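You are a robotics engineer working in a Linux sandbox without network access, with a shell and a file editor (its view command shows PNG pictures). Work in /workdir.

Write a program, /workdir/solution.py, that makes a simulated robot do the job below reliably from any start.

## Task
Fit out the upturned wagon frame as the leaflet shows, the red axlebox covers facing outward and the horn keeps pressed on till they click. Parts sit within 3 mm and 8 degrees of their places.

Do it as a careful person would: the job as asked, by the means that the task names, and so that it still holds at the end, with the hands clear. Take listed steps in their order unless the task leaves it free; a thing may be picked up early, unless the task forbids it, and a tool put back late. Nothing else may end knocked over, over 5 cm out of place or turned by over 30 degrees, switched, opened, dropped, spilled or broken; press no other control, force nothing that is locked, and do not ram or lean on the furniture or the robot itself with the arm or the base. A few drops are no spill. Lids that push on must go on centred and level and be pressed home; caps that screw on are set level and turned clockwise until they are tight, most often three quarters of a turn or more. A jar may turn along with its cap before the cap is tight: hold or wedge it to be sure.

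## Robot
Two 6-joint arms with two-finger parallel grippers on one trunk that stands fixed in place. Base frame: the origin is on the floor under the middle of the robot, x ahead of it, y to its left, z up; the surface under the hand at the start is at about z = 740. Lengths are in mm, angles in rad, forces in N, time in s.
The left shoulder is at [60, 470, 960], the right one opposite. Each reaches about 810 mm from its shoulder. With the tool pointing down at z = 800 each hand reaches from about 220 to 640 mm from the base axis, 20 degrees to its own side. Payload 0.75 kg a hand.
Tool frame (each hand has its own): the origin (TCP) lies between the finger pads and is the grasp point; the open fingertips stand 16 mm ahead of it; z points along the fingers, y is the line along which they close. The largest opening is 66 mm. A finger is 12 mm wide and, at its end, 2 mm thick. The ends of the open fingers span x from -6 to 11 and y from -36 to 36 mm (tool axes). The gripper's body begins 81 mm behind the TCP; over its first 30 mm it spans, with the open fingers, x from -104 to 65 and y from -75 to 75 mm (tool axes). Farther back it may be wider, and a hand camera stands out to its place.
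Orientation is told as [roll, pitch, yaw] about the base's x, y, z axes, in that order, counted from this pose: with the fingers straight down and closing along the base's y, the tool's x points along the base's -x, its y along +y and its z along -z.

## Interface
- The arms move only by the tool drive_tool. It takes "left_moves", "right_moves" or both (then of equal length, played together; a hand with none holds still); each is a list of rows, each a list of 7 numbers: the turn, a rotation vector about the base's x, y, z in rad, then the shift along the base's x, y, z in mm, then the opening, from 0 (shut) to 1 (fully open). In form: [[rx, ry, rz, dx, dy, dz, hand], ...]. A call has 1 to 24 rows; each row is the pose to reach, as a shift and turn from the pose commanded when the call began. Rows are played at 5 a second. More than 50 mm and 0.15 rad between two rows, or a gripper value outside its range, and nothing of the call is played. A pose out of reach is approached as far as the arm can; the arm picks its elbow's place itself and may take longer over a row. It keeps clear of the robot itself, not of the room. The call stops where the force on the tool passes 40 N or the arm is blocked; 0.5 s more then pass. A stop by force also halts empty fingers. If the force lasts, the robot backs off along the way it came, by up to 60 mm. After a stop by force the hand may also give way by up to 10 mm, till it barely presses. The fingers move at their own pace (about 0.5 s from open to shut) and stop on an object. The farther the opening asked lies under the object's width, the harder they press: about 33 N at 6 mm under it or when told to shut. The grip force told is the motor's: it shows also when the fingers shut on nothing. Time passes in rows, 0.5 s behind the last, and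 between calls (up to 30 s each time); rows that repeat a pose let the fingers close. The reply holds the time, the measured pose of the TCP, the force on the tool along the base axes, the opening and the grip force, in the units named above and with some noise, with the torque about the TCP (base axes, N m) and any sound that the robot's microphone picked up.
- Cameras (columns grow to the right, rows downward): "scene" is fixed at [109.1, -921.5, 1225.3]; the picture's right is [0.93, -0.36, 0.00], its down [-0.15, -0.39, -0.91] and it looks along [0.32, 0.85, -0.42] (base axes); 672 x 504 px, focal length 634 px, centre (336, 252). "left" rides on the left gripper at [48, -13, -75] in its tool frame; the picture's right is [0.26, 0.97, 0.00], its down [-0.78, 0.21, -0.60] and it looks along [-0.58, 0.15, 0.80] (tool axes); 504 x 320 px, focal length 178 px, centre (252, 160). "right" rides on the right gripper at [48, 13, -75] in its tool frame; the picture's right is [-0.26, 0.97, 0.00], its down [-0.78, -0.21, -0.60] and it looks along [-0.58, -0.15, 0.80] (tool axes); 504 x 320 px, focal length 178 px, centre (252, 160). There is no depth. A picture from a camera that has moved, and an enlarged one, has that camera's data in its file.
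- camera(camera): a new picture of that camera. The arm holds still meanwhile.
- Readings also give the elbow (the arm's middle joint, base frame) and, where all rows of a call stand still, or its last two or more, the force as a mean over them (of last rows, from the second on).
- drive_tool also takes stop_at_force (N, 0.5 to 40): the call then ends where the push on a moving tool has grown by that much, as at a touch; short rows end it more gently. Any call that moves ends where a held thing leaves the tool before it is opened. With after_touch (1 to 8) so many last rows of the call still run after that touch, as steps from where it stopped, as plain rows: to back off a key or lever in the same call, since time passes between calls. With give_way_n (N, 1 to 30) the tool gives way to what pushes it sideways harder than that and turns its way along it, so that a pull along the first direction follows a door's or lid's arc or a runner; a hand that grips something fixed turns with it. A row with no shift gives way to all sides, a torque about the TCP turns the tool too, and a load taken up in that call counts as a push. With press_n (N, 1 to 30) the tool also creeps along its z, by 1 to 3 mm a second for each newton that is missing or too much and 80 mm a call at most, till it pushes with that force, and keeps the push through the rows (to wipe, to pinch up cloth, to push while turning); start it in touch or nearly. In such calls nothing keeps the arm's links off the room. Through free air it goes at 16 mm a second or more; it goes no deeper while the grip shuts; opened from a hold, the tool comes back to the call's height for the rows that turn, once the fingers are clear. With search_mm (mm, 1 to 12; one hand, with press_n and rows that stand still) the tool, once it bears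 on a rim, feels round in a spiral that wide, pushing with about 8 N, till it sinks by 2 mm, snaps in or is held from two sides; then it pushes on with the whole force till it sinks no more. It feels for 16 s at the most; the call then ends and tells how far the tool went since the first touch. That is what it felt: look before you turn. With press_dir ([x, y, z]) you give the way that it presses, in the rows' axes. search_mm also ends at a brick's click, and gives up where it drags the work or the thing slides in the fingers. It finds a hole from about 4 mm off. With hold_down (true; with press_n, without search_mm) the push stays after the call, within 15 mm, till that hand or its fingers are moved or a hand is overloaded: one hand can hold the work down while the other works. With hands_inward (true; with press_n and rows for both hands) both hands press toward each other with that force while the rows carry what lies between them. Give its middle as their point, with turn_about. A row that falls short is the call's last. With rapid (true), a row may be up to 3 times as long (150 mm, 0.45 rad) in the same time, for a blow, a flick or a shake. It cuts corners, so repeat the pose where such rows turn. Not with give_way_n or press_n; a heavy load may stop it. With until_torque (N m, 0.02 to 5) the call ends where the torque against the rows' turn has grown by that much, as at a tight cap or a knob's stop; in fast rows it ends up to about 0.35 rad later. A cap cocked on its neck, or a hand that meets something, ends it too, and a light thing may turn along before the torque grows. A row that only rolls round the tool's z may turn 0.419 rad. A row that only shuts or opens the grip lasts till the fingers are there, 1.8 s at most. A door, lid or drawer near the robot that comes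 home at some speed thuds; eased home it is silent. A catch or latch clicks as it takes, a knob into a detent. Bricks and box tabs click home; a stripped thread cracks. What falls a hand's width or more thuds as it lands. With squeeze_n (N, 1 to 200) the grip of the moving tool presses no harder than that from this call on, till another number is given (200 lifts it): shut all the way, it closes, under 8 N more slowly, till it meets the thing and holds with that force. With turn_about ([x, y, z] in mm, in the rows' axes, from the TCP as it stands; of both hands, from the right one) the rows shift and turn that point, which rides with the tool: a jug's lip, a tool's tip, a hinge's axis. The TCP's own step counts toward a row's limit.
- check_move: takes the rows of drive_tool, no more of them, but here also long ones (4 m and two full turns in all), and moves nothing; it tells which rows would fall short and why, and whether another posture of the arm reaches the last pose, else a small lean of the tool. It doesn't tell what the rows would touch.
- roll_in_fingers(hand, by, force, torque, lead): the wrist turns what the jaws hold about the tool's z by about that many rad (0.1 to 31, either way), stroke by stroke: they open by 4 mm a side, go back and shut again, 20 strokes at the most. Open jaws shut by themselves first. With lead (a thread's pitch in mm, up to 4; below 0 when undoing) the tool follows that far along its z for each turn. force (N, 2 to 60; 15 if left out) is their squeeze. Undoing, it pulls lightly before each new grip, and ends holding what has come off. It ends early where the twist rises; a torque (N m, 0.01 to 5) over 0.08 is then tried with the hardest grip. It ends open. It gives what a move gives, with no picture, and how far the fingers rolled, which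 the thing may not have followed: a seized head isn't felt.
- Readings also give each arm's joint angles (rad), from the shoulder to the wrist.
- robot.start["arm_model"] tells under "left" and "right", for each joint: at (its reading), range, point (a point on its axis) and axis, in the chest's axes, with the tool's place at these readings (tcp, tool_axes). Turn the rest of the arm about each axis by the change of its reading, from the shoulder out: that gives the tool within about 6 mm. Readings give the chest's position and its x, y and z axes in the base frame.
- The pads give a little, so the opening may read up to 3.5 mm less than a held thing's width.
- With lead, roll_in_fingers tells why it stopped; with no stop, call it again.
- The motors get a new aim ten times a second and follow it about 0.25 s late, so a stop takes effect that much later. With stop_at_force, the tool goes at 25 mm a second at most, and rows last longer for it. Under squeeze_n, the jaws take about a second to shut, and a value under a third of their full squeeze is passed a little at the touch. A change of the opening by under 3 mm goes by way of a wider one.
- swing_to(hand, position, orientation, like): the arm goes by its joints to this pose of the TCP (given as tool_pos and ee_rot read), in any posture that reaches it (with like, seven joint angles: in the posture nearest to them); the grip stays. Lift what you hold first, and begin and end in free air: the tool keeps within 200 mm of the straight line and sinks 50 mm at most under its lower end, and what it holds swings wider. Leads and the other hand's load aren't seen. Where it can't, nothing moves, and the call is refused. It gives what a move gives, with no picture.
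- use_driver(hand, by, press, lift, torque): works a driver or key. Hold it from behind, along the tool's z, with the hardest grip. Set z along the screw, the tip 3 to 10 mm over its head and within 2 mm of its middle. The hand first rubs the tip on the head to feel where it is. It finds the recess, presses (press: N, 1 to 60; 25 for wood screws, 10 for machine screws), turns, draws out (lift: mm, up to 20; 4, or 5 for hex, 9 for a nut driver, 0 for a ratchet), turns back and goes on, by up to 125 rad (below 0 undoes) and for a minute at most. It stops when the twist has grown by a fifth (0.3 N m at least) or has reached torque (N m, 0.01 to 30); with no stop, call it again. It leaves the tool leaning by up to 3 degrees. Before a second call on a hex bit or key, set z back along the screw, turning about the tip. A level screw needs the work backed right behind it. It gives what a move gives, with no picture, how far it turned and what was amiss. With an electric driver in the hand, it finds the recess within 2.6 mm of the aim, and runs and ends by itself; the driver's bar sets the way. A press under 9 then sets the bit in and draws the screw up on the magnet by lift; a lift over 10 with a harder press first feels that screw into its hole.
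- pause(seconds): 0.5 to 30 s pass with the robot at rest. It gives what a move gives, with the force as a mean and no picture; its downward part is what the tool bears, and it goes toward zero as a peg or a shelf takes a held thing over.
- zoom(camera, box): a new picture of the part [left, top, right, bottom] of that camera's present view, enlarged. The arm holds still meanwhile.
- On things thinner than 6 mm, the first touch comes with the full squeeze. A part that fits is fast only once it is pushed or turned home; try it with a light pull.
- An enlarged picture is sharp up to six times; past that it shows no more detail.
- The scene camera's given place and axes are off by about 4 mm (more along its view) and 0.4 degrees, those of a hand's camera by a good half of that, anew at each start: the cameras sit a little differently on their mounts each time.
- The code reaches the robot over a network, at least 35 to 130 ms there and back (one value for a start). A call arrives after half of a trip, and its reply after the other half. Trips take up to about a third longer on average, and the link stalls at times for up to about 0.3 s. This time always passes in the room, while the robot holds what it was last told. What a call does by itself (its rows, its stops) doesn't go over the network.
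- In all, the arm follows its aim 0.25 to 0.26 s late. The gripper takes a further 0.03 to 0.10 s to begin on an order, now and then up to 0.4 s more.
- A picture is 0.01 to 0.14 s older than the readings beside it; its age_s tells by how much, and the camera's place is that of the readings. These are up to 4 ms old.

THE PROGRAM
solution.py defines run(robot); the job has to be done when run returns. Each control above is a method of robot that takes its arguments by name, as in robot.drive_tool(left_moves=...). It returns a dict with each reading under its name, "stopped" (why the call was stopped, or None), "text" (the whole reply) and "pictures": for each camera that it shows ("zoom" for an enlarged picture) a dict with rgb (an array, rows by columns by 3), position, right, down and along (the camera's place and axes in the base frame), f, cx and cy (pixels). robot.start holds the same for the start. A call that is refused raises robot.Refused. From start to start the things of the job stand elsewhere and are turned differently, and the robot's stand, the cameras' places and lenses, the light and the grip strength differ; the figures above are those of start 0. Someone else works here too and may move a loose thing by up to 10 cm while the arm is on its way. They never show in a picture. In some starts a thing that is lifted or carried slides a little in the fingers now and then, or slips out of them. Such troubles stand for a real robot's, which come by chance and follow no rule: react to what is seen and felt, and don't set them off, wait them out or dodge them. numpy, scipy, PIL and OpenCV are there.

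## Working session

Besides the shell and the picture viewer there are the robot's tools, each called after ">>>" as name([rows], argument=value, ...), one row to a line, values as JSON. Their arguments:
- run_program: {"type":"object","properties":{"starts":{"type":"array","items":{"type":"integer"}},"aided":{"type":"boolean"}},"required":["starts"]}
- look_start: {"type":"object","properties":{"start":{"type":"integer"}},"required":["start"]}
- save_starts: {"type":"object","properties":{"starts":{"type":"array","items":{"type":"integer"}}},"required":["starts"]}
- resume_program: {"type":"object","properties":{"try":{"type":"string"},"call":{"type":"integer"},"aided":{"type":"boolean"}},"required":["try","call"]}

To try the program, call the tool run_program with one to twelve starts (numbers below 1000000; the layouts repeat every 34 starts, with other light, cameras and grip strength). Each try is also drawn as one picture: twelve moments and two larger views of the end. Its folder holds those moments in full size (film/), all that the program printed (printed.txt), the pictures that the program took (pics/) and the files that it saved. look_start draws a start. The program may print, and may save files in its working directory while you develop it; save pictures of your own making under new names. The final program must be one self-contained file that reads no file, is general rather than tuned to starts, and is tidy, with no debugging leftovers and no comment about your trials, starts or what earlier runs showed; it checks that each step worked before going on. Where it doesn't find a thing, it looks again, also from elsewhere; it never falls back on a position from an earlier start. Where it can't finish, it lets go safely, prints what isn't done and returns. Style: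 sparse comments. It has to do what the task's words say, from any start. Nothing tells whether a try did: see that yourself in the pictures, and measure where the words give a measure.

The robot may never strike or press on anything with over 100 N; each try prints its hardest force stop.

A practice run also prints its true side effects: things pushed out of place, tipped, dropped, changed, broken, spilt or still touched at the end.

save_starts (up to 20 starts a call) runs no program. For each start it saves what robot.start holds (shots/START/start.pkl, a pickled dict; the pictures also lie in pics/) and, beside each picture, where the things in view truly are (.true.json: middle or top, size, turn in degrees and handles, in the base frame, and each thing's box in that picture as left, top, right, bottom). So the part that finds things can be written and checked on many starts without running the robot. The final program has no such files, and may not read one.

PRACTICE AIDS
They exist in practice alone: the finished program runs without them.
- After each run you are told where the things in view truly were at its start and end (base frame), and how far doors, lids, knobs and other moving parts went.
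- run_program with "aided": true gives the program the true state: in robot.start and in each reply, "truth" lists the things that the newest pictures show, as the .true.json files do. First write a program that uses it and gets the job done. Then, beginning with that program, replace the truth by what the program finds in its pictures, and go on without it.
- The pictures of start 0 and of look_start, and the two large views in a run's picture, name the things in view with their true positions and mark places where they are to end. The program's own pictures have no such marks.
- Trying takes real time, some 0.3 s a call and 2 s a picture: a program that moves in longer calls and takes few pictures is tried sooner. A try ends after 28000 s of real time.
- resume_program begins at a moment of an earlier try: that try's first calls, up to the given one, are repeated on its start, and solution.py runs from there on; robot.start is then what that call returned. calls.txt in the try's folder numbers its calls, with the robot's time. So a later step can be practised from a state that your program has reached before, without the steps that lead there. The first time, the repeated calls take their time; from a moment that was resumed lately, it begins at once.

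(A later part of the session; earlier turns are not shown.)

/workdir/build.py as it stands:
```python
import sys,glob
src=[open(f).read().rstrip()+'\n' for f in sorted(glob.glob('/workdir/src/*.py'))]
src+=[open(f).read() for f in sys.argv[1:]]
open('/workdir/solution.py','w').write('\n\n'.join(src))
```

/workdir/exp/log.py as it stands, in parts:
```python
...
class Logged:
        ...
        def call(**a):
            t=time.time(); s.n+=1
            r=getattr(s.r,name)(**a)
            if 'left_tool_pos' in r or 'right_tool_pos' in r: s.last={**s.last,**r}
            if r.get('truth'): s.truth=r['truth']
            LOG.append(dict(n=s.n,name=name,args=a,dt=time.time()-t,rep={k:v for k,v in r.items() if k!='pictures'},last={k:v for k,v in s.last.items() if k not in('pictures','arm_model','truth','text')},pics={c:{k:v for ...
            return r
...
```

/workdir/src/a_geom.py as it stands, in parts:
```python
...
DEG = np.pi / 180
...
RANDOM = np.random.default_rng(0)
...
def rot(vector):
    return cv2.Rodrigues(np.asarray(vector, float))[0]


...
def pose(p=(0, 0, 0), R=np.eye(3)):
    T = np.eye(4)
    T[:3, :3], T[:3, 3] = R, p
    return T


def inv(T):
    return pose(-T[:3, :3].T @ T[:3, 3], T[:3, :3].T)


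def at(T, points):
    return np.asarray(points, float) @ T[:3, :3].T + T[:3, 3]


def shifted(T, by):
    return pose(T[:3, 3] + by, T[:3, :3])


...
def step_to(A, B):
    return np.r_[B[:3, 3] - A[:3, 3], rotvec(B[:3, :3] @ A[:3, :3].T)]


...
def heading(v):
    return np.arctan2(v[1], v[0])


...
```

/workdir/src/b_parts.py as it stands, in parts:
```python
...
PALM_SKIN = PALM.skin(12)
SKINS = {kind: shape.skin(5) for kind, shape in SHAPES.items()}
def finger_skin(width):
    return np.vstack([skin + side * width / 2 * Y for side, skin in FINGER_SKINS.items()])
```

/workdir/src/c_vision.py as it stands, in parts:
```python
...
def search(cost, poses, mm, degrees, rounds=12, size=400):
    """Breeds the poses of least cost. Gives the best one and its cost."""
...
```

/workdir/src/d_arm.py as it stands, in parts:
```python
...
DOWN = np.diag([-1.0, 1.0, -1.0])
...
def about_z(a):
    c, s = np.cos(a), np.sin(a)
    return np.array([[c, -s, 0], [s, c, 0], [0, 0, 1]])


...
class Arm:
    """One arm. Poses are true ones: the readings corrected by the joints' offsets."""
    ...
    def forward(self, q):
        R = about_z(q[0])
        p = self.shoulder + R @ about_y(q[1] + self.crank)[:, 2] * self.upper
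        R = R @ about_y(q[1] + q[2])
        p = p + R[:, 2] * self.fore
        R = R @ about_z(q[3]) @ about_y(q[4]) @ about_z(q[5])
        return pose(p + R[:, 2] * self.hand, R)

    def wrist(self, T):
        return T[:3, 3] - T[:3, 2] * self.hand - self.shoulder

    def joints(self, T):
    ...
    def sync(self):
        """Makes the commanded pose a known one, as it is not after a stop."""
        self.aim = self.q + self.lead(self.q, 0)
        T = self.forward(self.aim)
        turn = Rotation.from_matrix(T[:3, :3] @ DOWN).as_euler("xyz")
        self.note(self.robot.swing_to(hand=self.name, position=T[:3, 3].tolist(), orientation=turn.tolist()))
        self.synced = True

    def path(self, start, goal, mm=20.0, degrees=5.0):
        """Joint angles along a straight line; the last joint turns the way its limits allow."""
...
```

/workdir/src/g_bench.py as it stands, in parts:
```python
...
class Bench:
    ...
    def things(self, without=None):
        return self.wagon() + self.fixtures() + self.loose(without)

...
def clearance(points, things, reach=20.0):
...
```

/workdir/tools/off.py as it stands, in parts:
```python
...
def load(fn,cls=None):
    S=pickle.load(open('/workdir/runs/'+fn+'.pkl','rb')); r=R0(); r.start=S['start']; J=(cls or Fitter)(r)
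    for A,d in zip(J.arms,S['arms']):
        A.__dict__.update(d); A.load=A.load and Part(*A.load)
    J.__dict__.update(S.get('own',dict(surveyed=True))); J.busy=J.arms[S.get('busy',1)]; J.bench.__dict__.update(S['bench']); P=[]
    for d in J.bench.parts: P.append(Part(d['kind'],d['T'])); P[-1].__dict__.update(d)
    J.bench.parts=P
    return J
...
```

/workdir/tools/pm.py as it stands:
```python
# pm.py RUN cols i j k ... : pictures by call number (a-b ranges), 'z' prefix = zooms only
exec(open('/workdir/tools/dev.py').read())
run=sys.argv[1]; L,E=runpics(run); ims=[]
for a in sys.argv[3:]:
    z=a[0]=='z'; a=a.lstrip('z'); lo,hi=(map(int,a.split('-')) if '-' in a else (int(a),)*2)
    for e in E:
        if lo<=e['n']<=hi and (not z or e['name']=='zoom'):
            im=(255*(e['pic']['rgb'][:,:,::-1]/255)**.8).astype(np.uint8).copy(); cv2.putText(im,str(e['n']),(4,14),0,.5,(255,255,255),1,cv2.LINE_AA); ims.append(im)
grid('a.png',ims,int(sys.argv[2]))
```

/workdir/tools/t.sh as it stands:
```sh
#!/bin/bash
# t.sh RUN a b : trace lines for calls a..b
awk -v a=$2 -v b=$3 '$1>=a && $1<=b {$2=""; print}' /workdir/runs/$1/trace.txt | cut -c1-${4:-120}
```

```bash
cd /workdir && cat tools/dev.py | head -100; ls runs | tail -12; ls runs/029_start9 | head -40; tools/t.sh 029_start9 600 660
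```

```text
import sys,glob,json,pickle,os,time
import numpy as np,cv2
np.set_printoptions(precision=2,suppress=True,linewidth=170)
sys.path.insert(0,'/workdir/tools')
for _f in sorted(glob.glob('/workdir/src/*.py')): exec(compile(open(_f).read(),_f,'exec'))
def loadpic(fn):
    d=json.load(open(fn[:-4]+'.json')); d['rgb']=cv2.imread(fn)[:,:,::-1].copy(); return d
def draw(view,items,blockers=(),sc=2,txt='',gain=1.0):
    im=cv2.resize(np.clip(255*(view.rgb/255)**(1/gain),0,255).astype(np.uint8)[:,:,::-1],None,fx=sc,fy=sc,interpolation=cv2.INTER_CUBIC)
    for k,(shape,T) in enumerate(items):
        P,n=visible_edges(shape,T,view,blockers,4/sc)
        for u in view.project(at(T,P)):
            x,y=np.round((u+.5)*sc-.5).astype(int); im[y,x]=[(0,255,255),(255,255,0),(255,0,255)][k%3]
    cv2.putText(im,txt,(4,14),0,.5,(255,255,255),1,cv2.LINE_AA)
    return im
def grid(fn,ims,n=2):
    ims=list(ims);h=max(i.shape[0] for i in ims);w=max(i.shape[1] for i in ims)
    M=np.zeros((h*((len(ims)+n-1)//n),w*n,3),np.uint8)
    for k,i in enumerate(ims): M[k//n*h:k//n*h+i.shape[0],k%n*w:k%n*w+i.shape[1]]=i if i.ndim==3 else i[...,None]
    cv2.imwrite(fn if '/' in fn else '/workdir/tmp/'+fn,M)
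def runpics(run):
    """log entries that took a picture, with the picture"""
    L=pickle.load(open(f'/workdir/runs/{run}/log.pkl','rb'))
    E=[l for l in L if l['name'] in('camera','zoom')]
    F=[f for f in sorted(glob.glob(f'/workdir/runs/{run}/pics/*.png'),key=lambda f:int(os.path.basename(f).split('_')[0])) if not os.path.basename(f).startswith('000_')]
    assert len(E)==len(F),(len(E),len(F))
    for l,f in zip(E,F):
        l['file']=f; p=list(l['pics'].values())[0]; p['rgb']=cv2.imread(f)[:,:,::-1].copy(); l['pic']=p
    return L,E
def bundle(make,par,free,obs,iters=4,reach=3,verbose=True):
    """make(par)->(solids,loops); obs: dicts views,T,blockers,prior. Fits shape parameters and poses."""
    par=dict(par)
    for it in range(iters):
        sol,loops=make(par); sh=Shape(sol,loops,par.get('_sp',.5))
        V=np.vstack([np.asarray(s[0],float) for s in sol]+[l[0] for l in loops])
        own=np.concatenate([np.full(len(s[0]),k) for k,s in enumerate(sol)]+[np.full(len(l[0]),-1) for l in loops])
        D=[]
        for k in free:
            s2,l2=make({**par,k:par[k]+1e-3}); D.append((np.vstack([np.asarray(s[0],float) for s in s2]+[l[0] for l in l2])-V)/1e-3)
        D=np.array(D)
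        dP=np.zeros((len(sh.P),len(free),3))
        for o in np.unique(sh.owner):
            I=np.flatnonzero(sh.owner==o);K=np.flatnonzero(own==o)
            d=V[K][None]-sh.P[I][:,None]; t=(d*sh.along[I][:,None]).sum(2); on=norm(d-t[...,None]*sh.along[I][:,None],axis=2)<1e-5
            a=np.where(on&(t<0),t,-1e9).argmax(1);b=np.where(on&(t>0),t,1e9).argmin(1);r=np.arange(len(I))
            w=(t[r,b]/(t[r,b]-t[r,a]))[:,None,None]
            dP[I]=w*D[:,K[a]].transpose(1,0,2)+(1-w)*D[:,K[b]].transpose(1,0,2)
        from scipy.spatial import cKDTree
        tree=cKDTree(sh.P)
        H=np.eye(len(free))*.5;g=np.zeros(len(free));sc=[]
        for o in obs:
            o.setdefault('anchor',o['T']); pr=o.get('prior',belief(30,20))
            F=fit(sh,o['T'],o['views'],o.get('blockers',()),pr,(reach,2),anchor=o['anchor']);T=o['T']=F.T;sc.append(F.score);o['score']=F.score
            A=np.zeros((6+len(free),)*2);B=np.zeros(6+len(free));A[:6,:6]=pr;B[:6]=pr@step_to(T,o['anchor'])
            for v in o['views']:
                P,n=visible_edges(sh,T,v,o.get('blockers',()),2)
                if len(P)<4: continue
                W=at(T,P);u=v.project(W);off,wt=find_edges(v,u,n,reach)
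                w=wt*np.exp(-.5*(off/(reach/2.5))**2);w/=w.sum(1,keepdims=True)+.15
                c=(W-v.eye)@v.T[:3,:3];d=np.c_[n,-(n*c[:,:2]).sum(1)/c[:,2]]*(v.f/c[:,2:])@v.T[:3,:3].T
                J=np.c_[d,np.cross(W-T[:3,3],d),np.einsum('nk,nfk->nf',d@T[:3,:3],dP[tree.query(P)[1]])]
                A+=J.T*w.sum(1)@J;B+=J.T@(w*off).sum(1)
            S=np.linalg.solve(A[:6,:6],np.c_[A[:6,6:],B[:6]])
            H+=A[6:,6:]-A[6:,:6]@S[:,:-1];g+=B[6:]-A[6:,:6]@S[:,-1]
        d=np.linalg.solve(H,g)
        for k,x in zip(free,d): par[k]+=x
    if verbose: print('score %.3f'%np.mean(sc),' '.join('%s=%.2f'%(k,par[k]) for k in free))
    return par,Shape(*make(par),par.get('_sp',.5))
def survey(n,run='017'):
    L,E=runpics(f'{run}_start{n}'); S=pickle.load(open(f'/workdir/runs/{run}_start{n}/S.pkl','rb'))
    for s,e in zip(S,E): s['pic']=e['pic']; s['file']=e['file']; s['truth']=e['rep'].get('truth')
    return L,S
class Fake:
    def __init__(s,L,run):
        s.start=dict(L[0]['rep']); s.start['pictures']={c:loadpic(f'/workdir/runs/{run}/pics/000_{c}.png') for c in('left','right')}
def mkview(A,s):
    T=A.forward(s['q']+A.offsets); v=View(s['pic'],T@A.mount,fingers_at(T,s['width']),getattr(A,'gains',1.)); v.q=s['q']; return v
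def things(L):
    out={}
    for l in L:
        tr=l['rep'].get('truth') or []
        for t in (tr['things'] if isinstance(tr,dict) else tr): out[(t['name'],tuple(t['centre']))]=t
    return list(out.values())
PAL=dict(green=(0,140,0),wood=(140,190,220),grey=(140,140,140),white=(255,255,255),black=(60,0,60),red=(0,0,255),bronze=(0,140,255),blue=(255,100,0))
def labels(v):
    im=np.zeros(v.rgb.shape,np.uint8)
    for k,c in PAL.items(): im[v.mask(k)]=c
    im[~v.free]=25
    return im
def calibrated(n):
    C=pickle.load(open('/workdir/tmp/cal3.pkl','rb'))[n]; L,S=survey(n); R=Fake(L,f'017_start{n}'); AA={}
    for arm in('left','right'):
        A=AA[arm]=Arm(R,arm); A.offsets,A.mount,A.gains=C[arm]
    for s in S: s['v']=mkview(AA[s['arm']],s)
    return L,S,AA,C['frame']
def runviews(run):
    L,E=runpics(run)
    for e in E: e['v']=View(e['pic'],e['cam'],fingers_at(e['tool'],e['width']),e['gains'])
    return L,E
021_start9
022_start9
023_start9
024_start9
025_start9
026_start9
027_start9
028_start9
029_start0
029_start15
029_start4
029_start9
S189.pkl
S209.pkl
S230.pkl
S249.pkl
S269.pkl
S289.pkl
S328.pkl
S330.pkl
S350.pkl
S358.pkl
S399.pkl
S436.pkl
S484.pkl
S526.pkl
S548.pkl
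S569.pkl
S607.pkl
S631.pkl
S636.pkl
S639.pkl
S642.pkl
S645.pkl
S648.pkl
calls.txt
film
film.png
log.pkl
pics
printed.txt
solution.py
trace.txt
600  press [-0.5 0.2 0.2] 4.51 5.40
602  frame 0.84 [0.2 0.0 0.3] [0.1 0.0 0.0]
602  in hand 0.67 [-0.2 -0.0 0.4] [-0.5 2.2 -0.3]
602  seated [0.3 -0.2 0.1]
607  frame 0.83 [0.1 -0.3 0.5] [0.1 0.0 -0.1]
607  verify cylinder 0 0.67 [0.3 0.2 -0.9] [0.5 -0.5 -0.0]
607  saved S607
607  plan spring 1 2.84 right [379.1 -357.5 758.8] [36.1 36.0]
611  before pick spring 0.95 [0.6 1.5 0.9] 1.00
616  glided [-0.4 0.4 -0.7] 436.93
619  at pick [-2.1 -2.2 -1.0] [-0.1 0.5 -0.1]
620  width 10.60 11.50 25.00
622  in hand 0.71 [-0.8 -0.3 -0.3] [0.3 -0.1 -0.2]
626  frame 0.86 [-0.3 -0.2 0.3] [0.1 0.1 0.1]
626  in hand 0.94 [-0.5 0.0 0.3] [-0.1 -0.9 0.1]
631  TROUBLE right arm: stopped in row 4 (right hand): the force on the tool passed its limit at 46 N (the readings are 
631  saved S631
636  find frame 0.83 765 [1.2 0.6 0.3] [0.0 0.0 -0.4]
636  TROUBLE the spring can't be set down
636  saved S636
639  find frame 0.82 761 [0.5 0.4 -0.2] [0.0 -0.0 -0.0]
639  TROUBLE the spring can't be set down
639  saved S639
642  find frame 0.81 775 [-1.3 -0.9 -0.6] [0.0 0.1 0.0]
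642  TROUBLE the spring can't be set down
642  saved S642
645  find frame 0.83 763 [1.3 0.7 0.2] [0.0 -0.0 -0.0]
645  TROUBLE the spring can't be set down
645  saved S645
648  find frame 0.83 757 [-0.1 -0.1 -0.0] [0.0 0.0 -0.0]
648  TROUBLE the spring can't be set down
648  saved S648
651  find frame 0.82 773 [-0.2 0.1 -0.2] [0.0 -0.0 0.0]
651  TROUBLE the spring can't be set down
```

```bash
cd /workdir && tools/t.sh 029_start4 440 500; echo; tools/t.sh 029_start15 150 1000 | grep -n -i "cylinder\|TROUBLE" | head -40
```

```text
441  frame 0.82 [-0.2 -0.0 0.4] [0.2 0.0 0.0]
441  in hand 0.71 [-0.1 -0.0 0.3] [-0.1 -5.8 0.7]
441  seated [-0.8 0.1 1.4]
446  frame 0.80 [0.1 0.3 0.3] [0.4 -0.0 -0.0]
446  verify buffer 1 0.70 [-1.0 0.0 1.8] [3.4 -2.8 -0.4]
446  saved S446
446  plan buffer 2 0.80 left [410.1 255.8 762.1] [1.0 24.0]
448  before pick buffer 0.66 [-0.6 -0.8 -1.1] -0.96
453  glided [0.2 -0.0 -0.6] 413.08
456  at pick [-1.5 0.4 -0.8] [0.1 0.4 -0.3]
457  width 15.00 16 32.90
459  in hand 0.84 [-0.1 0.1 -0.5] [-0.1 -0.1 -0.7]
462  frame 0.81 [-1.0 -0.0 4.2] [1.1 -0.5 0.2]
462  in hand 0.79 [-0.0 0.0 0.1] [-0.1 0.0 0.1]
463  TROUBLE left arm: out of reach
463  saved S463
468  find frame 0.77 913 [0.2 -0.4 0.7] [-0.0 0.2 0.0]
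470  in hand 0.83 [0.0 -0.0 0.4] [-0.1 -0.0 0.1]
476  glided [0.4 0.3 -0.3] 392.20
477  press [0.1 0.5 3.2] 0.83 3.40
478  press [-0.1 1.2 -0.3] 0.00 3.10
479  press [0.1 0.5 -0.8] 4.17 10.90
480  press [0.0 0.0 -1.0] 6.82 15.60
483  saved S483
488  inspect buffer 0.75 [383.2 238.5 760.8] 90.46
488  saved S488
493  frame 0.84 [0.1 1.8 1.4] [0.3 0.2 0.2]
493  verify buffer 3 0.84 [1.2 0.5 1.8] [-2.4 2.0 -1.6]
496  frame 0.85 [-0.9 -0.3 0.7] [0.4 0.3 0.2]
496  verify buffer 1 0.77 [-0.9 -0.2 0.9] [3.0 -2.4 -0.6]
496  saved S496
496  plan buffer 2 0.82 left [383.2 238.5 761.7] [1.6 24.0]
499  before pick buffer 0.71 [0.3 0.4 -0.6] -0.86

105:543  TROUBLE left arm: stopped in row 2 (left hand): the held thing left the tool; the commanded pose is now the measure
202:765  TROUBLE a cylinder is not to be found
211:850  TROUBLE a cylinder is not to be found
218:928  TROUBLE a cylinder is not to be found
```

```bash
cd /workdir && cat > tools/call.py <<'E'
# call.py RUN a b : calls with joints
import pickle,sys,numpy as np
np.set_printoptions(precision=2,suppress=True,linewidth=170)
L=pickle.load(open(f'/workdir/runs/{sys.argv[1]}/log.pkl','rb'))
for l in L:
    if int(sys.argv[2])<=l['n']<=int(sys.argv[3]):
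        a=l['args']; arm='left' if 'left_moves' in a or a.get('hand')=='left' else 'right'; r=l['rep']
        rows=a.get(arm+'_moves')
        print(l['n'],l['name'],arm if rows else '',len(rows) if rows else '',np.array(rows[-1]) if rows else '',r.get(arm+'_tool_pos') if rows else '',r.get(arm+'_joint angles') if rows else '',r.get(arm+'_ft_force') if rows else '',r.get(arm+'_gripper_width') if rows else '',r.get('heard',''))
        if len(sys.argv)>4 and (r.get('stopped') or any('reach' in k for k in r)):
            print([ (k,v) for k,v in r.items() if 'reach' in k or k=='stopped']); print(np.array(rows))
E
python tools/call.py 029_start4 460 463 v; python tools/call.py 029_start9 623 631 v
```

```text
460 drive_tool left 21 [  -0.08   -0.39   -0.85 -146.99 -360.47  -43.99    0.  ] [270.5, -111.4, 778.7] [1.292, 0.942, 0.0, 1.061, -0.298, 0.812, -0.845] [0.4, -2.5, 3.7] 15.0 
461 camera        
462 zoom        
463 drive_tool left 5 [-0.01 -0.03 -0.01  2.42 -5.95 12.04  0.  ] [270.2, -110.1, 768.7] [1.295, 0.97, 0.0, 1.04, -0.307, 0.829, -0.843] [-5.1, 15.3, 2.6] 15.0 
[('stopped', None), ('left hand out of reach, approached as far as the arm can', "row 1 (row 1: the arm would meet the robot's body; short by 6.0 mm and 0.017 rad)")]
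[[ 0.03 -0.01 -0.01 -3.92 -4.44 -9.72  0.  ]
 [ 0.   -0.02 -0.01 -0.36 -5.63  7.68  0.  ]
 [-0.   -0.02 -0.01  0.57 -5.75  9.13  0.  ]
 [-0.01 -0.02 -0.01  1.49 -5.85 10.59  0.  ]
 [-0.01 -0.03 -0.01  2.42 -5.95 12.04  0.  ]]
623 drive_tool right 24 [  0.46   0.1    2.23  93.53 240.82  30.78   0.  ] [481.0, -112.4, 839.6] [0.693, 0.653, 0.0, 1.367, 0.045, 0.855, 0.517] [-8.6, -7.4, 1.9] 10.6 
624 drive_tool right 11 [  0.05  -0.48   0.77  37.13  97.23 -11.36   0.  ] [520.5, -12.5, 832.3] [0.747, 0.82, 0.0, 1.194, 0.239, 0.503, -0.435] [1.0, 1.2, 4.7] 10.6 
625 camera        
626 zoom        
627 drive_tool right 5 [-0.01  0.02 -0.    2.18  3.94 -1.44  0.  ] [521.7, -8.0, 830.1] [0.752, 0.846, 0.0, 1.143, 0.215, 0.548, -0.4] [1.6, 0.7, 4.2] 10.6 
628 drive_tool right 4 [ -0.     0.    -0.     0.47   0.13 -12.19   0.  ] [520.8, -7.9, 818.1] [0.752, 0.867, 0.0, 1.143, 0.22, 0.534, -0.405] [-9.1, -7.0, 5.5] 10.6 
629 drive_tool right 3 [ -0.     0.     0.     0.74  -0.55 -10.23   0.  ] [521.1, -4.5, 815.3] [0.756, 0.878, 0.0, 1.138, 0.227, 0.518, -0.421] [-7.8, -7.6, 12.4] 10.6 
630 drive_tool right 4 [  0.     0.     0.     1.41  -2.75 -12.38   0.  ] [521.8, -4.0, 814.4] [0.754, 0.878, 0.0, 1.145, 0.244, 0.503, -0.452] [-13.5, -12.9, 24.2] 10.8 
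631 drive_tool right 4 [ -0.    -0.     0.     0.78  -3.5  -15.     0.  ] [522.9, -3.0, 814.8] [0.754, 0.876, 0.0, 1.155, 0.262, 0.476, -0.494] [-1.9, -2.2, 3.9] 10.6 
[('stopped', 'stopped in row 4 (right hand): the force on the tool passed its limit at 46 N (the readings are from after the stop); the commanded pose is now the measured one')]
[[  0.     0.    -0.     0.19  -0.88  -3.75   0.  ]
 [  0.     0.    -0.     0.39  -1.75  -7.5    0.  ]
 [ -0.     0.    -0.     0.58  -2.63 -11.25   0.  ]
 [ -0.    -0.     0.     0.78  -3.5  -15.     0.  ]]
```

```bash
cd /workdir && export OMP_NUM_THREADS=1 && python tools/pm.py 029_start9 2 625 626 && cat > tmp/q1.py <<'E'
exec(open('/workdir/tools/off.py').read())
J=load('029_start9/S631'); A=J.arms[1]; B=J.bench
print(B.frame[:3,3],heading(B.frame[:,0])/DEG, A.offsets/DEG)
T=A.T; print((inv(B.frame)@T), (inv(B.frame)@T@A.load.T))
for sh,P in B.things():
    for nm,pts in(('palm',PALM_SKIN),('fing',finger_skin(A.width)),('load',at(A.load.T,SKINS['spring']))):
        d=clearance(at(T,pts),[(sh,P)],60)
        if d<60: print(nm,P[:3,3],d)
print(at(inv(B.leaflet),at(T,PALM_SKIN)).max(0), B.leaflet)
E
python tmp/q1.py; ls runs/029_start9/film
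```

```text
[448.53 -70.51 740.  ] 85.26403392103212 [-0.13 -0.19  0.37  0.76  1.28  1.95]
[[ -0.72   0.47   0.52  70.36]
 [  0.37   0.88  -0.29 -64.76]
 [ -0.59  -0.02  -0.8   72.23]
 [  0.     0.     0.     1.  ]] [[  0.88   0.47  -0.01  71.82]
 [ -0.47   0.88   0.03 -66.06]
 [  0.02  -0.03   1.    63.09]
 [  0.     0.     0.     1.  ]]
palm [448.53 -70.51 740.  ] 37.30389620490985
fing [448.53 -70.51 740.  ] -0.7484147061143887
load [448.53 -70.51 740.  ] -1.90921268413166
palm [448.53 -70.51 762.  ] 42.44699003305054
fing [448.53 -70.51 762.  ] 58.81849470807412
fing [503.7   62.39 760.  ] 48.64067508941387
load [503.7   62.39 760.  ] 49.690149112710834
[-162.65   70.6   269.57] [[  1.     0.05   0.   734.06]
 [ -0.05   1.     0.   -46.29]
 [  0.     0.     1.   740.  ]
 [  0.     0.     0.     1.  ]]
00_0s.png
01_42s.png
02_68s.png
03_107s.png
04_155s.png
05_197s.png
06_282s.png
07_347s.png
08_483s.png
09_661s.png
10_734s.png
11_854s.png
```

View /workdir/tmp/a.png

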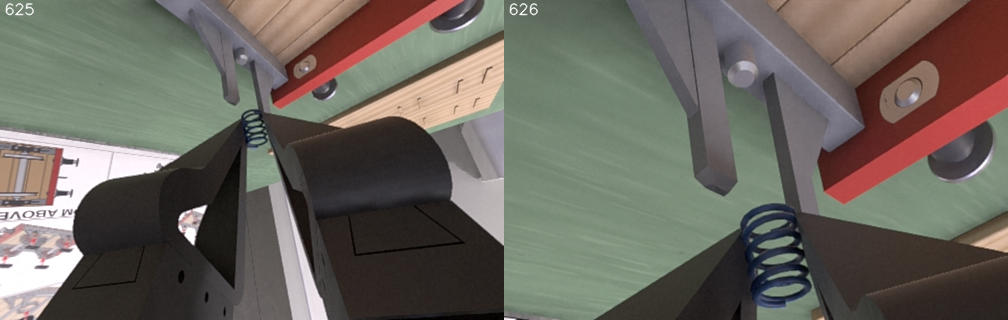

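```bash
cd /workdir && ls runs/029_start4/film; python - <<'E'
import cv2,glob
f=sorted(glob.glob('/workdir/runs/029_start4/film/*.png'))
ims=[cv2.imread(x) for x in f]; print([i.shape for i in ims])
import numpy as np
cv2.imwrite('/workdir/tmp/a.png',np.hstack([ims[0],ims[10]]))
E
python - <<'E'
import pickle,glob,numpy as np
for f in sorted(glob.glob('/workdir/runs/*/log.pkl')):
    try: L=pickle.load(open(f,'rb'))
    except Exception as e: continue
    for l in L:
        for k,v in l['rep'].items():
            if 'reach' in k and 'body' in str(v):
                arm=k.split()[0]; print(f.split('/')[3],l['n'],arm,l['rep'][arm+'_tool_pos'],l['rep'][arm+'_ee_rot'],l['rep'][arm+'_elbow'],str(v)[-60:])
E
```

```text
00_0s.png
01_41s.png
02_79s.png
03_119s.png
04_177s.png
05_254s.png
06_318s.png
07_443s.png
08_606s.png
09_752s.png
10_883s.png
11_1002s.png
[(400, 640, 3), (400, 640, 3), (400, 640, 3), (400, 640, 3), (400, 640, 3), (400, 640, 3), (400, 640, 3), (400, 640, 3), (400, 640, 3), (400, 640, 3), (400, 640, 3), (400, 640, 3)]
018_start10 190 right [248.6, -263.2, 820.3] [-0.445, 0.234, 1.398] [105.1, -363.1, 1243.0] would meet the robot's body; short by 10.0 mm and 0.105 rad)
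018_start8 142 right [260.1, -158.6, 814.9] [-0.51, 0.211, 1.604] [107.0, -309.0, 1215.9] m would meet the robot's body; short by 8.0 mm and 0.07 rad)
029_start4 463 left [270.2, -110.1, 768.7] [0.394, 0.024, -2.307] [136.1, 199.1, 1080.1]  would meet the robot's body; short by 6.0 mm and 0.017 rad)
029_start4 515 left [269.5, -109.7, 769.9] [0.394, 0.014, -2.299] [136.0, 200.0, 1082.0]  would meet the robot's body; short by 7.0 mm and 0.017 rad)
029_start4 565 left [269.7, -107.9, 769.4] [0.396, 0.012, -2.297] [137.1, 201.0, 1083.9]  would meet the robot's body; short by 9.0 mm and 0.017 rad)
029_start4 615 left [270.5, -109.5, 768.9] [0.391, 0.019, -2.295] [137.0, 200.1, 1081.0]  would meet the robot's body; short by 7.0 mm and 0.017 rad)
029_start4 668 left [268.7, -107.3, 770.3] [0.393, 0.014, -2.299] [136.0, 200.9, 1085.0]  would meet the robot's body; short by 8.0 mm and 0.035 rad)
029_start4 719 left [270.3, -108.8, 768.8] [0.396, 0.019, -2.299] [136.0, 199.9, 1081.9]  would meet the robot's body; short by 5.0 mm and 0.017 rad)
029_start4 770 left [271.1, -111.1, 769.0] [0.396, 0.026, -2.297] [135.7, 199.0, 1079.0]  would meet the robot's body; short by 6.0 mm and 0.017 rad)
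```

View /workdir/tmp/a.png

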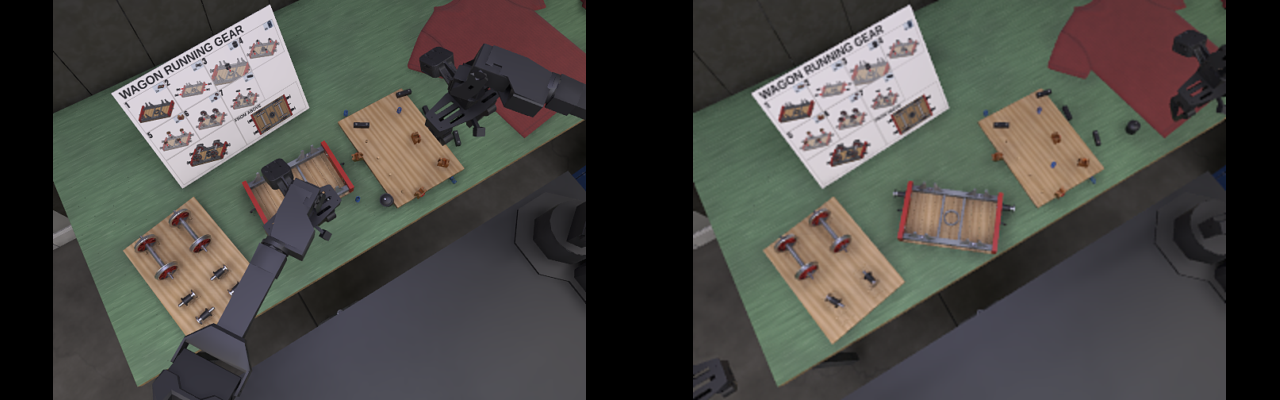

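```bash
cd /workdir && cat > exp/e18.py <<'E'
def main(r):
    out=[]
    for name in('left','right'):
        A=Arm(r,name); A.sync(); T0=A.forward(A.aim)
        for k in range(110):
            a=RANDOM.uniform(0,6.28); t=RANDOM.uniform(0,40)*DEG
            R=rot(t*np.array([np.cos(a),np.sin(a),0]))@about_z(RANDOM.uniform(-3.14,3.14))@DOWN
            y=RANDOM.uniform(0,520)*A.side; z=RANDOM.choice([750,770,800,850,900,950,1000])
            Ts=[pose((x,y,z),R) for x in np.arange(340,130,-10)]
            q=[A.joints(T) for T in Ts]
            if not all(((x>A.LOW)&(x<A.HIGH)).all() for x in q): continue
            rows=[[*s[3:].tolist(),*s[:3].tolist(),1.0] for s in (step_to(T0,T) for T in Ts)]
            try: rep=r.check_move(**{name+'_moves':rows})
            except r.Refused as e: print(e); continue
            out.append((name,Ts,rep['text']))
    print(out[0][2][:600]); print(out[1][2][:600])
    pickle.dump(out,open('cm.pkl','wb'))
E
python build.py exp/log.py exp/e18.py
```

```text
(no output)
```

>>> run_program(starts=[4], aided=true)

```text
start 4: the program ran to its end; ended at 19 s after 164 calls; force stops 0; side effects: none; picture: runs/030_start4/film.png
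truly, at the start (base frame, mm): wagon frame middle [512.0, -19.0, 774.0], turned -91.0 degrees; axle spring middle [642.0, -250.0, 749.0], turned 167.0 degrees; axlebox middle [372.0, -391.0, 760.0], turned 46.0 degrees; buffer middle [341.0, 330.0, 762.0], turned 11.0 degrees; axle spring middle [567.0, -381.0, 759.0], turned 120.0 degrees; axlebox middle [470.0, -371.0, 760.0], turned -13.0 degrees; buffer middle [358.0, 237.0, 762.0], turned 11.0 degrees; axle spring middle [404.0, -138.0, 749.0], turned -161.0 degrees; axlebox middle [506.0, -203.0, 756.0], turned 62.0 degrees; buffer middle [395.0, 355.0, 762.0], turned -169.0 degrees; axle spring middle [319.0, -389.0, 746.0], turned -88.0 degrees; axlebox middle [331.0, -286.0, 760.0], turned -80.0 degrees; buffer middle [413.0, 262.0, 762.0], turned -169.0 degrees; wheelset middle [520.0, 372.0, 781.0], turned -79.0 degrees; wheelset middle [539.0, 274.0, 781.0], turned -79.0 degrees; brake cylinder middle [359.0, -197.0, 765.0], turned -108.0 degrees
truly, at the end (base frame, mm): wagon frame middle [512.0, -19.0, 774.0], turned -91.0 degrees; axle spring middle [642.0, -250.0, 749.0], turned 167.0 degrees; axlebox middle [372.0, -391.0, 760.0], turned 46.0 degrees; buffer middle [341.0, 330.0, 762.0], turned 11.0 degrees; axle spring middle [567.0, -381.0, 759.0], turned 120.0 degrees; axlebox middle [470.0, -371.0, 760.0], turned -13.0 degrees; buffer middle [358.0, 237.0, 762.0], turned 11.0 degrees; axle spring middle [404.0, -138.0, 749.0], turned -161.0 degrees; axlebox middle [506.0, -203.0, 756.0], turned 62.0 degrees; buffer middle [395.0, 355.0, 762.0], turned -169.0 degrees; axle spring middle [319.0, -389.0, 746.0], turned -88.0 degrees; axlebox middle [331.0, -286.0, 760.0], turned -80.0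 degrees; buffer middle [413.0, 262.0, 762.0], turned -169.0 degrees; wheelset middle [520.0, 372.0, 781.0], turned -79.0 degrees; wheelset middle [539.0, 274.0, 781.0], turned -79.0 degrees; brake cylinder middle [359.0, -197.0, 765.0], turned -108.0 degrees
left hand would fall short: row 13, 14, 15, 16, 17, 18, 19, 20, 21 (row 13: the arm would meet the robot's body; short by 6.0 mm and 0.0 rad; no clear posture reaches the last pose from here)
left hand would fall short: row 11, 12, 13, 14, 15, 16, 17, 18, 19, 20, 21 (row 11: the arm would meet the robot's body; short by 12.0 mm and 0.0 rad; no clear posture reaches the last pose from here)
cpu 2
```

```bash
cd /workdir && export OMP_NUM_THREADS=1 && cat > tmp/q2.py <<'E'
exec(open('/workdir/tools/off.py').read())
import re
J=load('029_start4/S463')
O=pickle.load(open('runs/030_start4/cm.pkl','rb')); D=[]
for name,Ts,t in O:
    m=re.search(r"\(row (\d+): the arm would meet the robot's body; short by ([\d.]+)",t)
    A=J.arms[name=='right']
    if not m:
        print(name,Ts[0][:3,3],t[-150:-60] if 'short' in t else t[:60]) if Ts[0][2,3]<950 else 0; continue
    T=shifted(Ts[int(m[1])-1],5*X)
    P=at(T,PALM_SKIN); i=P[:,0].argmin()
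    D.append((T[2,3],abs(T[1,3]),T[0,3],P[i,0],P[i,2],(A.wrist(T)+A.shoulder)[0],*PALM_SKIN[i],float(m[2])))
D=np.array(sorted(D)); print(len(O),len(D))
for z in np.unique(D[:,0]):
    d=D[D[:,0]==z]; print(z,len(d)); print(np.round(d[:,[1,2,3,4,5]]).astype(int).T)
E
python tmp/q2.py
```

```text
left [340.   357.99 900.  ] every row is in reach
left [340.   203.64 900.  ] every row is in reach
left [340.    92.16 900.  ] every row is in reach
left [340.  188.4 900. ] every row is in reach
left [340.    38.33 900.  ] every row is in reach
left [340.  120.8 900. ] every row is in reach
left [340.   298.77 900.  ] 7, 18, 19, 20, 21 (row 1: joint 6 at its end (1 is at the shoulder); short by 91.0 mm and 
left [340.   191.79 800.  ] 17, 18, 19, 20, 21 (row 1: joint 6 at its end (1 is at the shoulder); short by 14.0 mm and
left [340.    61.17 900.  ] every row is in reach
right [ 340.   -317.81  900.  ] every row is in reach
right [ 340.   -196.75  900.  ] every row is in reach
right [ 340.   -347.74  900.  ] every row is in reach
right [ 340.   -190.36  750.  ] 7, 18, 19, 20, 21 (row 1: joint 6 at its end (1 is at the shoulder); short by 50.0 mm and 
right [340.    -7.56 850.  ]  15, 16, 17, 18, 19, 20, 21 (row 1: the arm would meet the other arm; short by 4.0 mm and 
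right [ 340.   -103.39  900.  ] every row is in reach
right [ 340.   -268.75  770.  ] 7, 18, 19, 20, 21 (row 1: joint 6 at its end (1 is at the shoulder); short by 74.0 mm and 
right [340.    -7.31 750.  ] 15, 16, 17, 18, 19, 20, 21 (row 1: the arm would meet the other arm; short by 80.0 mm and 
right [340.    -0.12 900.  ] 15, 16, 17, 18, 19, 20, 21 (row 1: the arm would meet the other arm; short by 77.0 mm and 
right [340.    -6.96 900.  ] 15, 16, 17, 18, 19, 20, 21 (row 1: the arm would meet the other arm; short by 98.0 mm and 
162 93
750.0 10
[[ 65  90 209 220 223 276 340 380 402 449]
 [195 245 255 245 245 205 225 205 285 315]
 [111 162 163 175 166 186 166 163 163 162]
 [878 855 853 822 857 862 832 839 890 842]
 [250 238 238 241 239 323 256 269 276 260]]
770.0 24
[[  8   9  47  71  97 103 116 129 133 141 144 165 168 178 179 179 223 229 249 306 326 367 383 446]
 [235 225 235 225 185 325 265 215 265 255 265 275 205 265 265 205 185 235 245 195 195 235 215 245]
 [157  89 160 173 153 160 159 175 161 143 159 161  87 164 143 115 100 102 160 150 152 167 172 149]
 [853 902 851 868 860 839 960 850 953 896 857 846 918 856 943 866 896 899 872 855 850 862 876 889]
 [240 197 253 290 267 243 194 293 194 225 220 209 200 229 177 250 237 207 235 258 255 270 292 278]]
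800.0 19
[[  0  41  44  98 101 124 151 161 190 205 218 228 237 266 272 318 349 396 465]
 [225 235 235 245 215 285 205 195 195 205 225 215 225 215 215 215 195 215 225]
 [153 156 147 156  94 131 168 157  88 115 152 146 160 189 139 172 154 144 160]
 [895 909 905 895 941 951 948 893 909 890 886 909 893 909 891 895 893 873 875]
 [221 234 215 234 208 170 310 267 212 242 248 263 258 322 202 285 264 216 239]]
850.0 19
[[  38   64   97  126  126  147  175  194  216  263  308  341  362  371  399  418  427  446  505]
 [ 205  205  215  215  225  145  205  155  185  205  205  205  185  185  225  225  215  245  225]
 [ 128  144  105  128   84   86   73   93   64   99  118  137  116  116  109  143  139  100  144]
 [ 960  931  931  956 1020  945  986  933  985  998  941  899  941  987  921  958  933  962  927]
 [ 199  230  158  199  121  193  178  199  177  172  186  218  216  260  154  217  224  202  230]]
900.0 15
[[ 351  383  394  403  404  414  429  435  439  445  474  499  500  519  520]
 [ 145  145  145  185  185  165  175  195  185  185  205  195  185  195  175]
 [  61   69   72   67  131  101  113  122   94   73  109  141  147   86  145]
 [ 997  995  970 1044 1001  978  970  975  979 1044  972  975  989  984  997]
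 [ 137  135  141  173  242  183  199  218  130  174  168  251  259  129  261]]
950.0 6
[[ 379  447  466  489  491  509]
 [ 185  155  155  145  155  155]
 [  13   81   45   84   56   78]
 [1019 1032 1020 1042 1046 1030]
 [  68  165   87  182  124  142]]
```

```bash
cd /workdir && export OMP_NUM_THREADS=1; tail -qn1 runs/029_start*/printed.txt | cut -c1-100; grep -h "^cpu" runs/029_start*/printed.txt; tools/t.sh 029_start15 60 330 | cut -c1-100 | head -70; python tools/call.py 029_start15 535 543
```

```text
<run_path>.Trouble: left arm: stopped in row 4 (left hand): the force on the tool passed its limit a
cpu 85
cpu 63
cpu 83
cpu 52
cpu 85
cpu 63
cpu 83
115  inspect wheelset 0.71 [545.3 317.8 778.9] 90.69
119  inspect wheelset 0.85 [547.5 416.4 780.8] 89.89
123  inspect buffer 0.64 [421.8 424.2 760.9] 87.29
127  inspect buffer 0.86 [364.4 416.0 762.0] 90.23
131  inspect buffer 0.62 [420.0 328.3 761.0] 84.83
135  inspect buffer 0.82 [361.8 320.5 762.1] 90.16
140  inspect axlebox 0.87 [409.7 -24.2 750.8] 0.38
144  inspect axlebox 0.91 [360.5 -79.7 750.8] 0.64
148  inspect axlebox 0.93 [473.9 -82.6 750.8] 0.29
152  inspect None 0.00 [294.3 -190.3 748.0] 0.00
154  inspect None 0.00 [294.3 -190.3 748.0] 0.00
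159  inspect spring 0.75 [647.9 -201.1 752.0] 178.59
163  inspect keep 0.83 [587.6 -224.9 757.5] 0.32
167  inspect spring 0.70 [337.4 -246.2 759.8] 177.95
171  inspect spring 0.72 [310.1 -255.6 748.6] 179.21
175  inspect axlebox 0.86 [464.8 -276.7 761.7] 0.25
179  inspect keep 0.82 [574.9 -300.0 757.7] 0.23
183  inspect spring 0.84 [592.6 -385.8 760.6] 178.76
187  inspect keep 0.73 [568.7 -430.2 748.4] 0.52
191  inspect keep 0.67 [420.4 -492.8 746.4] 3.38
196  inspect keep 0.31 [362.9 422.4 750.2] 110.23
198  inspect None 0.00 [360.1 448.1 758.0] 0.00
202  inspect None 0.00 [359.5 351.2 758.0] 0.00
204  inspect None 0.00 [359.5 351.2 758.0] 0.00
204  saved S204
275  inspect None 0.00 [293.1 -192.6 748.0] 0.00
277  inspect None 0.00 [293.1 -192.6 748.0] 0.00
277  saved S277
535 drive_tool left 1 [-0.   -0.    0.   -1.08 -0.26 -3.59  0.45] [423.6, 419.3, 788.7] [0.103, 0.377, 0.0, 2.065, 0.105, 0.665, -1.517] [3.4, 0.5, 4.9] 29.9 
536 drive_tool left 1 [ 0.   -0.    0.   -0.41 -0.67 -2.11  0.45] [423.3, 418.9, 786.7] [0.105, 0.38, 0.0, 2.066, 0.105, 0.656, -1.517] [2.5, 0.4, 4.9] 29.9 
537 drive_tool left 2 [ 0.    0.   -0.   -0.01 -0.31 -7.1   0.45] [422.6, 418.2, 778.7] [0.106, 0.401, 0.0, 2.07, 0.108, 0.634, -1.517] [2.8, -0.1, 4.6] 29.9 
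538 drive_tool left 1 [-0.    0.   -0.    0.14 -0.02 -3.61  0.45] [422.3, 418.3, 774.5] [0.106, 0.412, 0.0, 2.072, 0.11, 0.623, -1.517] [0.9, 0.5, 4.4] 29.9 
539 drive_tool left 1 [-0.    0.    0.    0.05 -0.01 -1.72  0.45] [422.6, 418.1, 773.1] [0.106, 0.417, 0.0, 2.072, 0.112, 0.618, -1.517] [1.5, 0.2, 4.2] 29.9 
540 drive_tool left 3 [0. 0. 0. 0. 0. 0. 0.] [422.4, 417.8, 772.7] [0.106, 0.417, 0.0, 2.073, 0.115, 0.614, -1.527] [-1.5, 0.9, 2.9] 15.0 
541 drive_tool left 5 [-0.   -0.04 -0.    8.14  0.12 50.87  0.  ] [423.0, 417.0, 812.0] [0.108, 0.318, 0.0, 2.054, 0.101, 0.735, -1.511] [-0.7, -0.8, -7.4] 2.7 
542 zoom        
543 drive_tool left 24 [  -0.6     0.35    2.33  158.4  -245.06   62.87    0.  ] [426.4, 417.2, 817.6] [0.108, 0.305, 0.0, 2.049, 0.098, 0.737, -1.504] [2.3, 0.0, 4.2] 0.0 
```

```bash
cd /workdir && export OMP_NUM_THREADS=1 && python tools/pm.py 029_start15 3 z149-154 z272-277; grep -o "brake cylinder[^;]*" runs/029_start15/printed.txt | head -2; python - <<'E'
import json
d=json.load(open('/workdir/shots/15/pics/000_scene.true.json')) if __import__('os').path.exists('/workdir/shots/15/pics/000_scene.true.json') else None
import glob
print(glob.glob('/workdir/shots/15/*')+glob.glob('/workdir/shots/15/pics/*'))
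E
```

```text
['/workdir/shots/15/start.pkl', '/workdir/shots/15/pics', '/workdir/shots/15/pics/000_scene.png', '/workdir/shots/15/pics/000_left.json', '/workdir/shots/15/pics/000_left.png', '/workdir/shots/15/pics/000_scene.json', '/workdir/shots/15/pics/000_scene.true.json', '/workdir/shots/15/pics/000_right.true.json', '/workdir/shots/15/pics/000_right.png', '/workdir/shots/15/pics/000_left.true.json', '/workdir/shots/15/pics/000_right.json']
```

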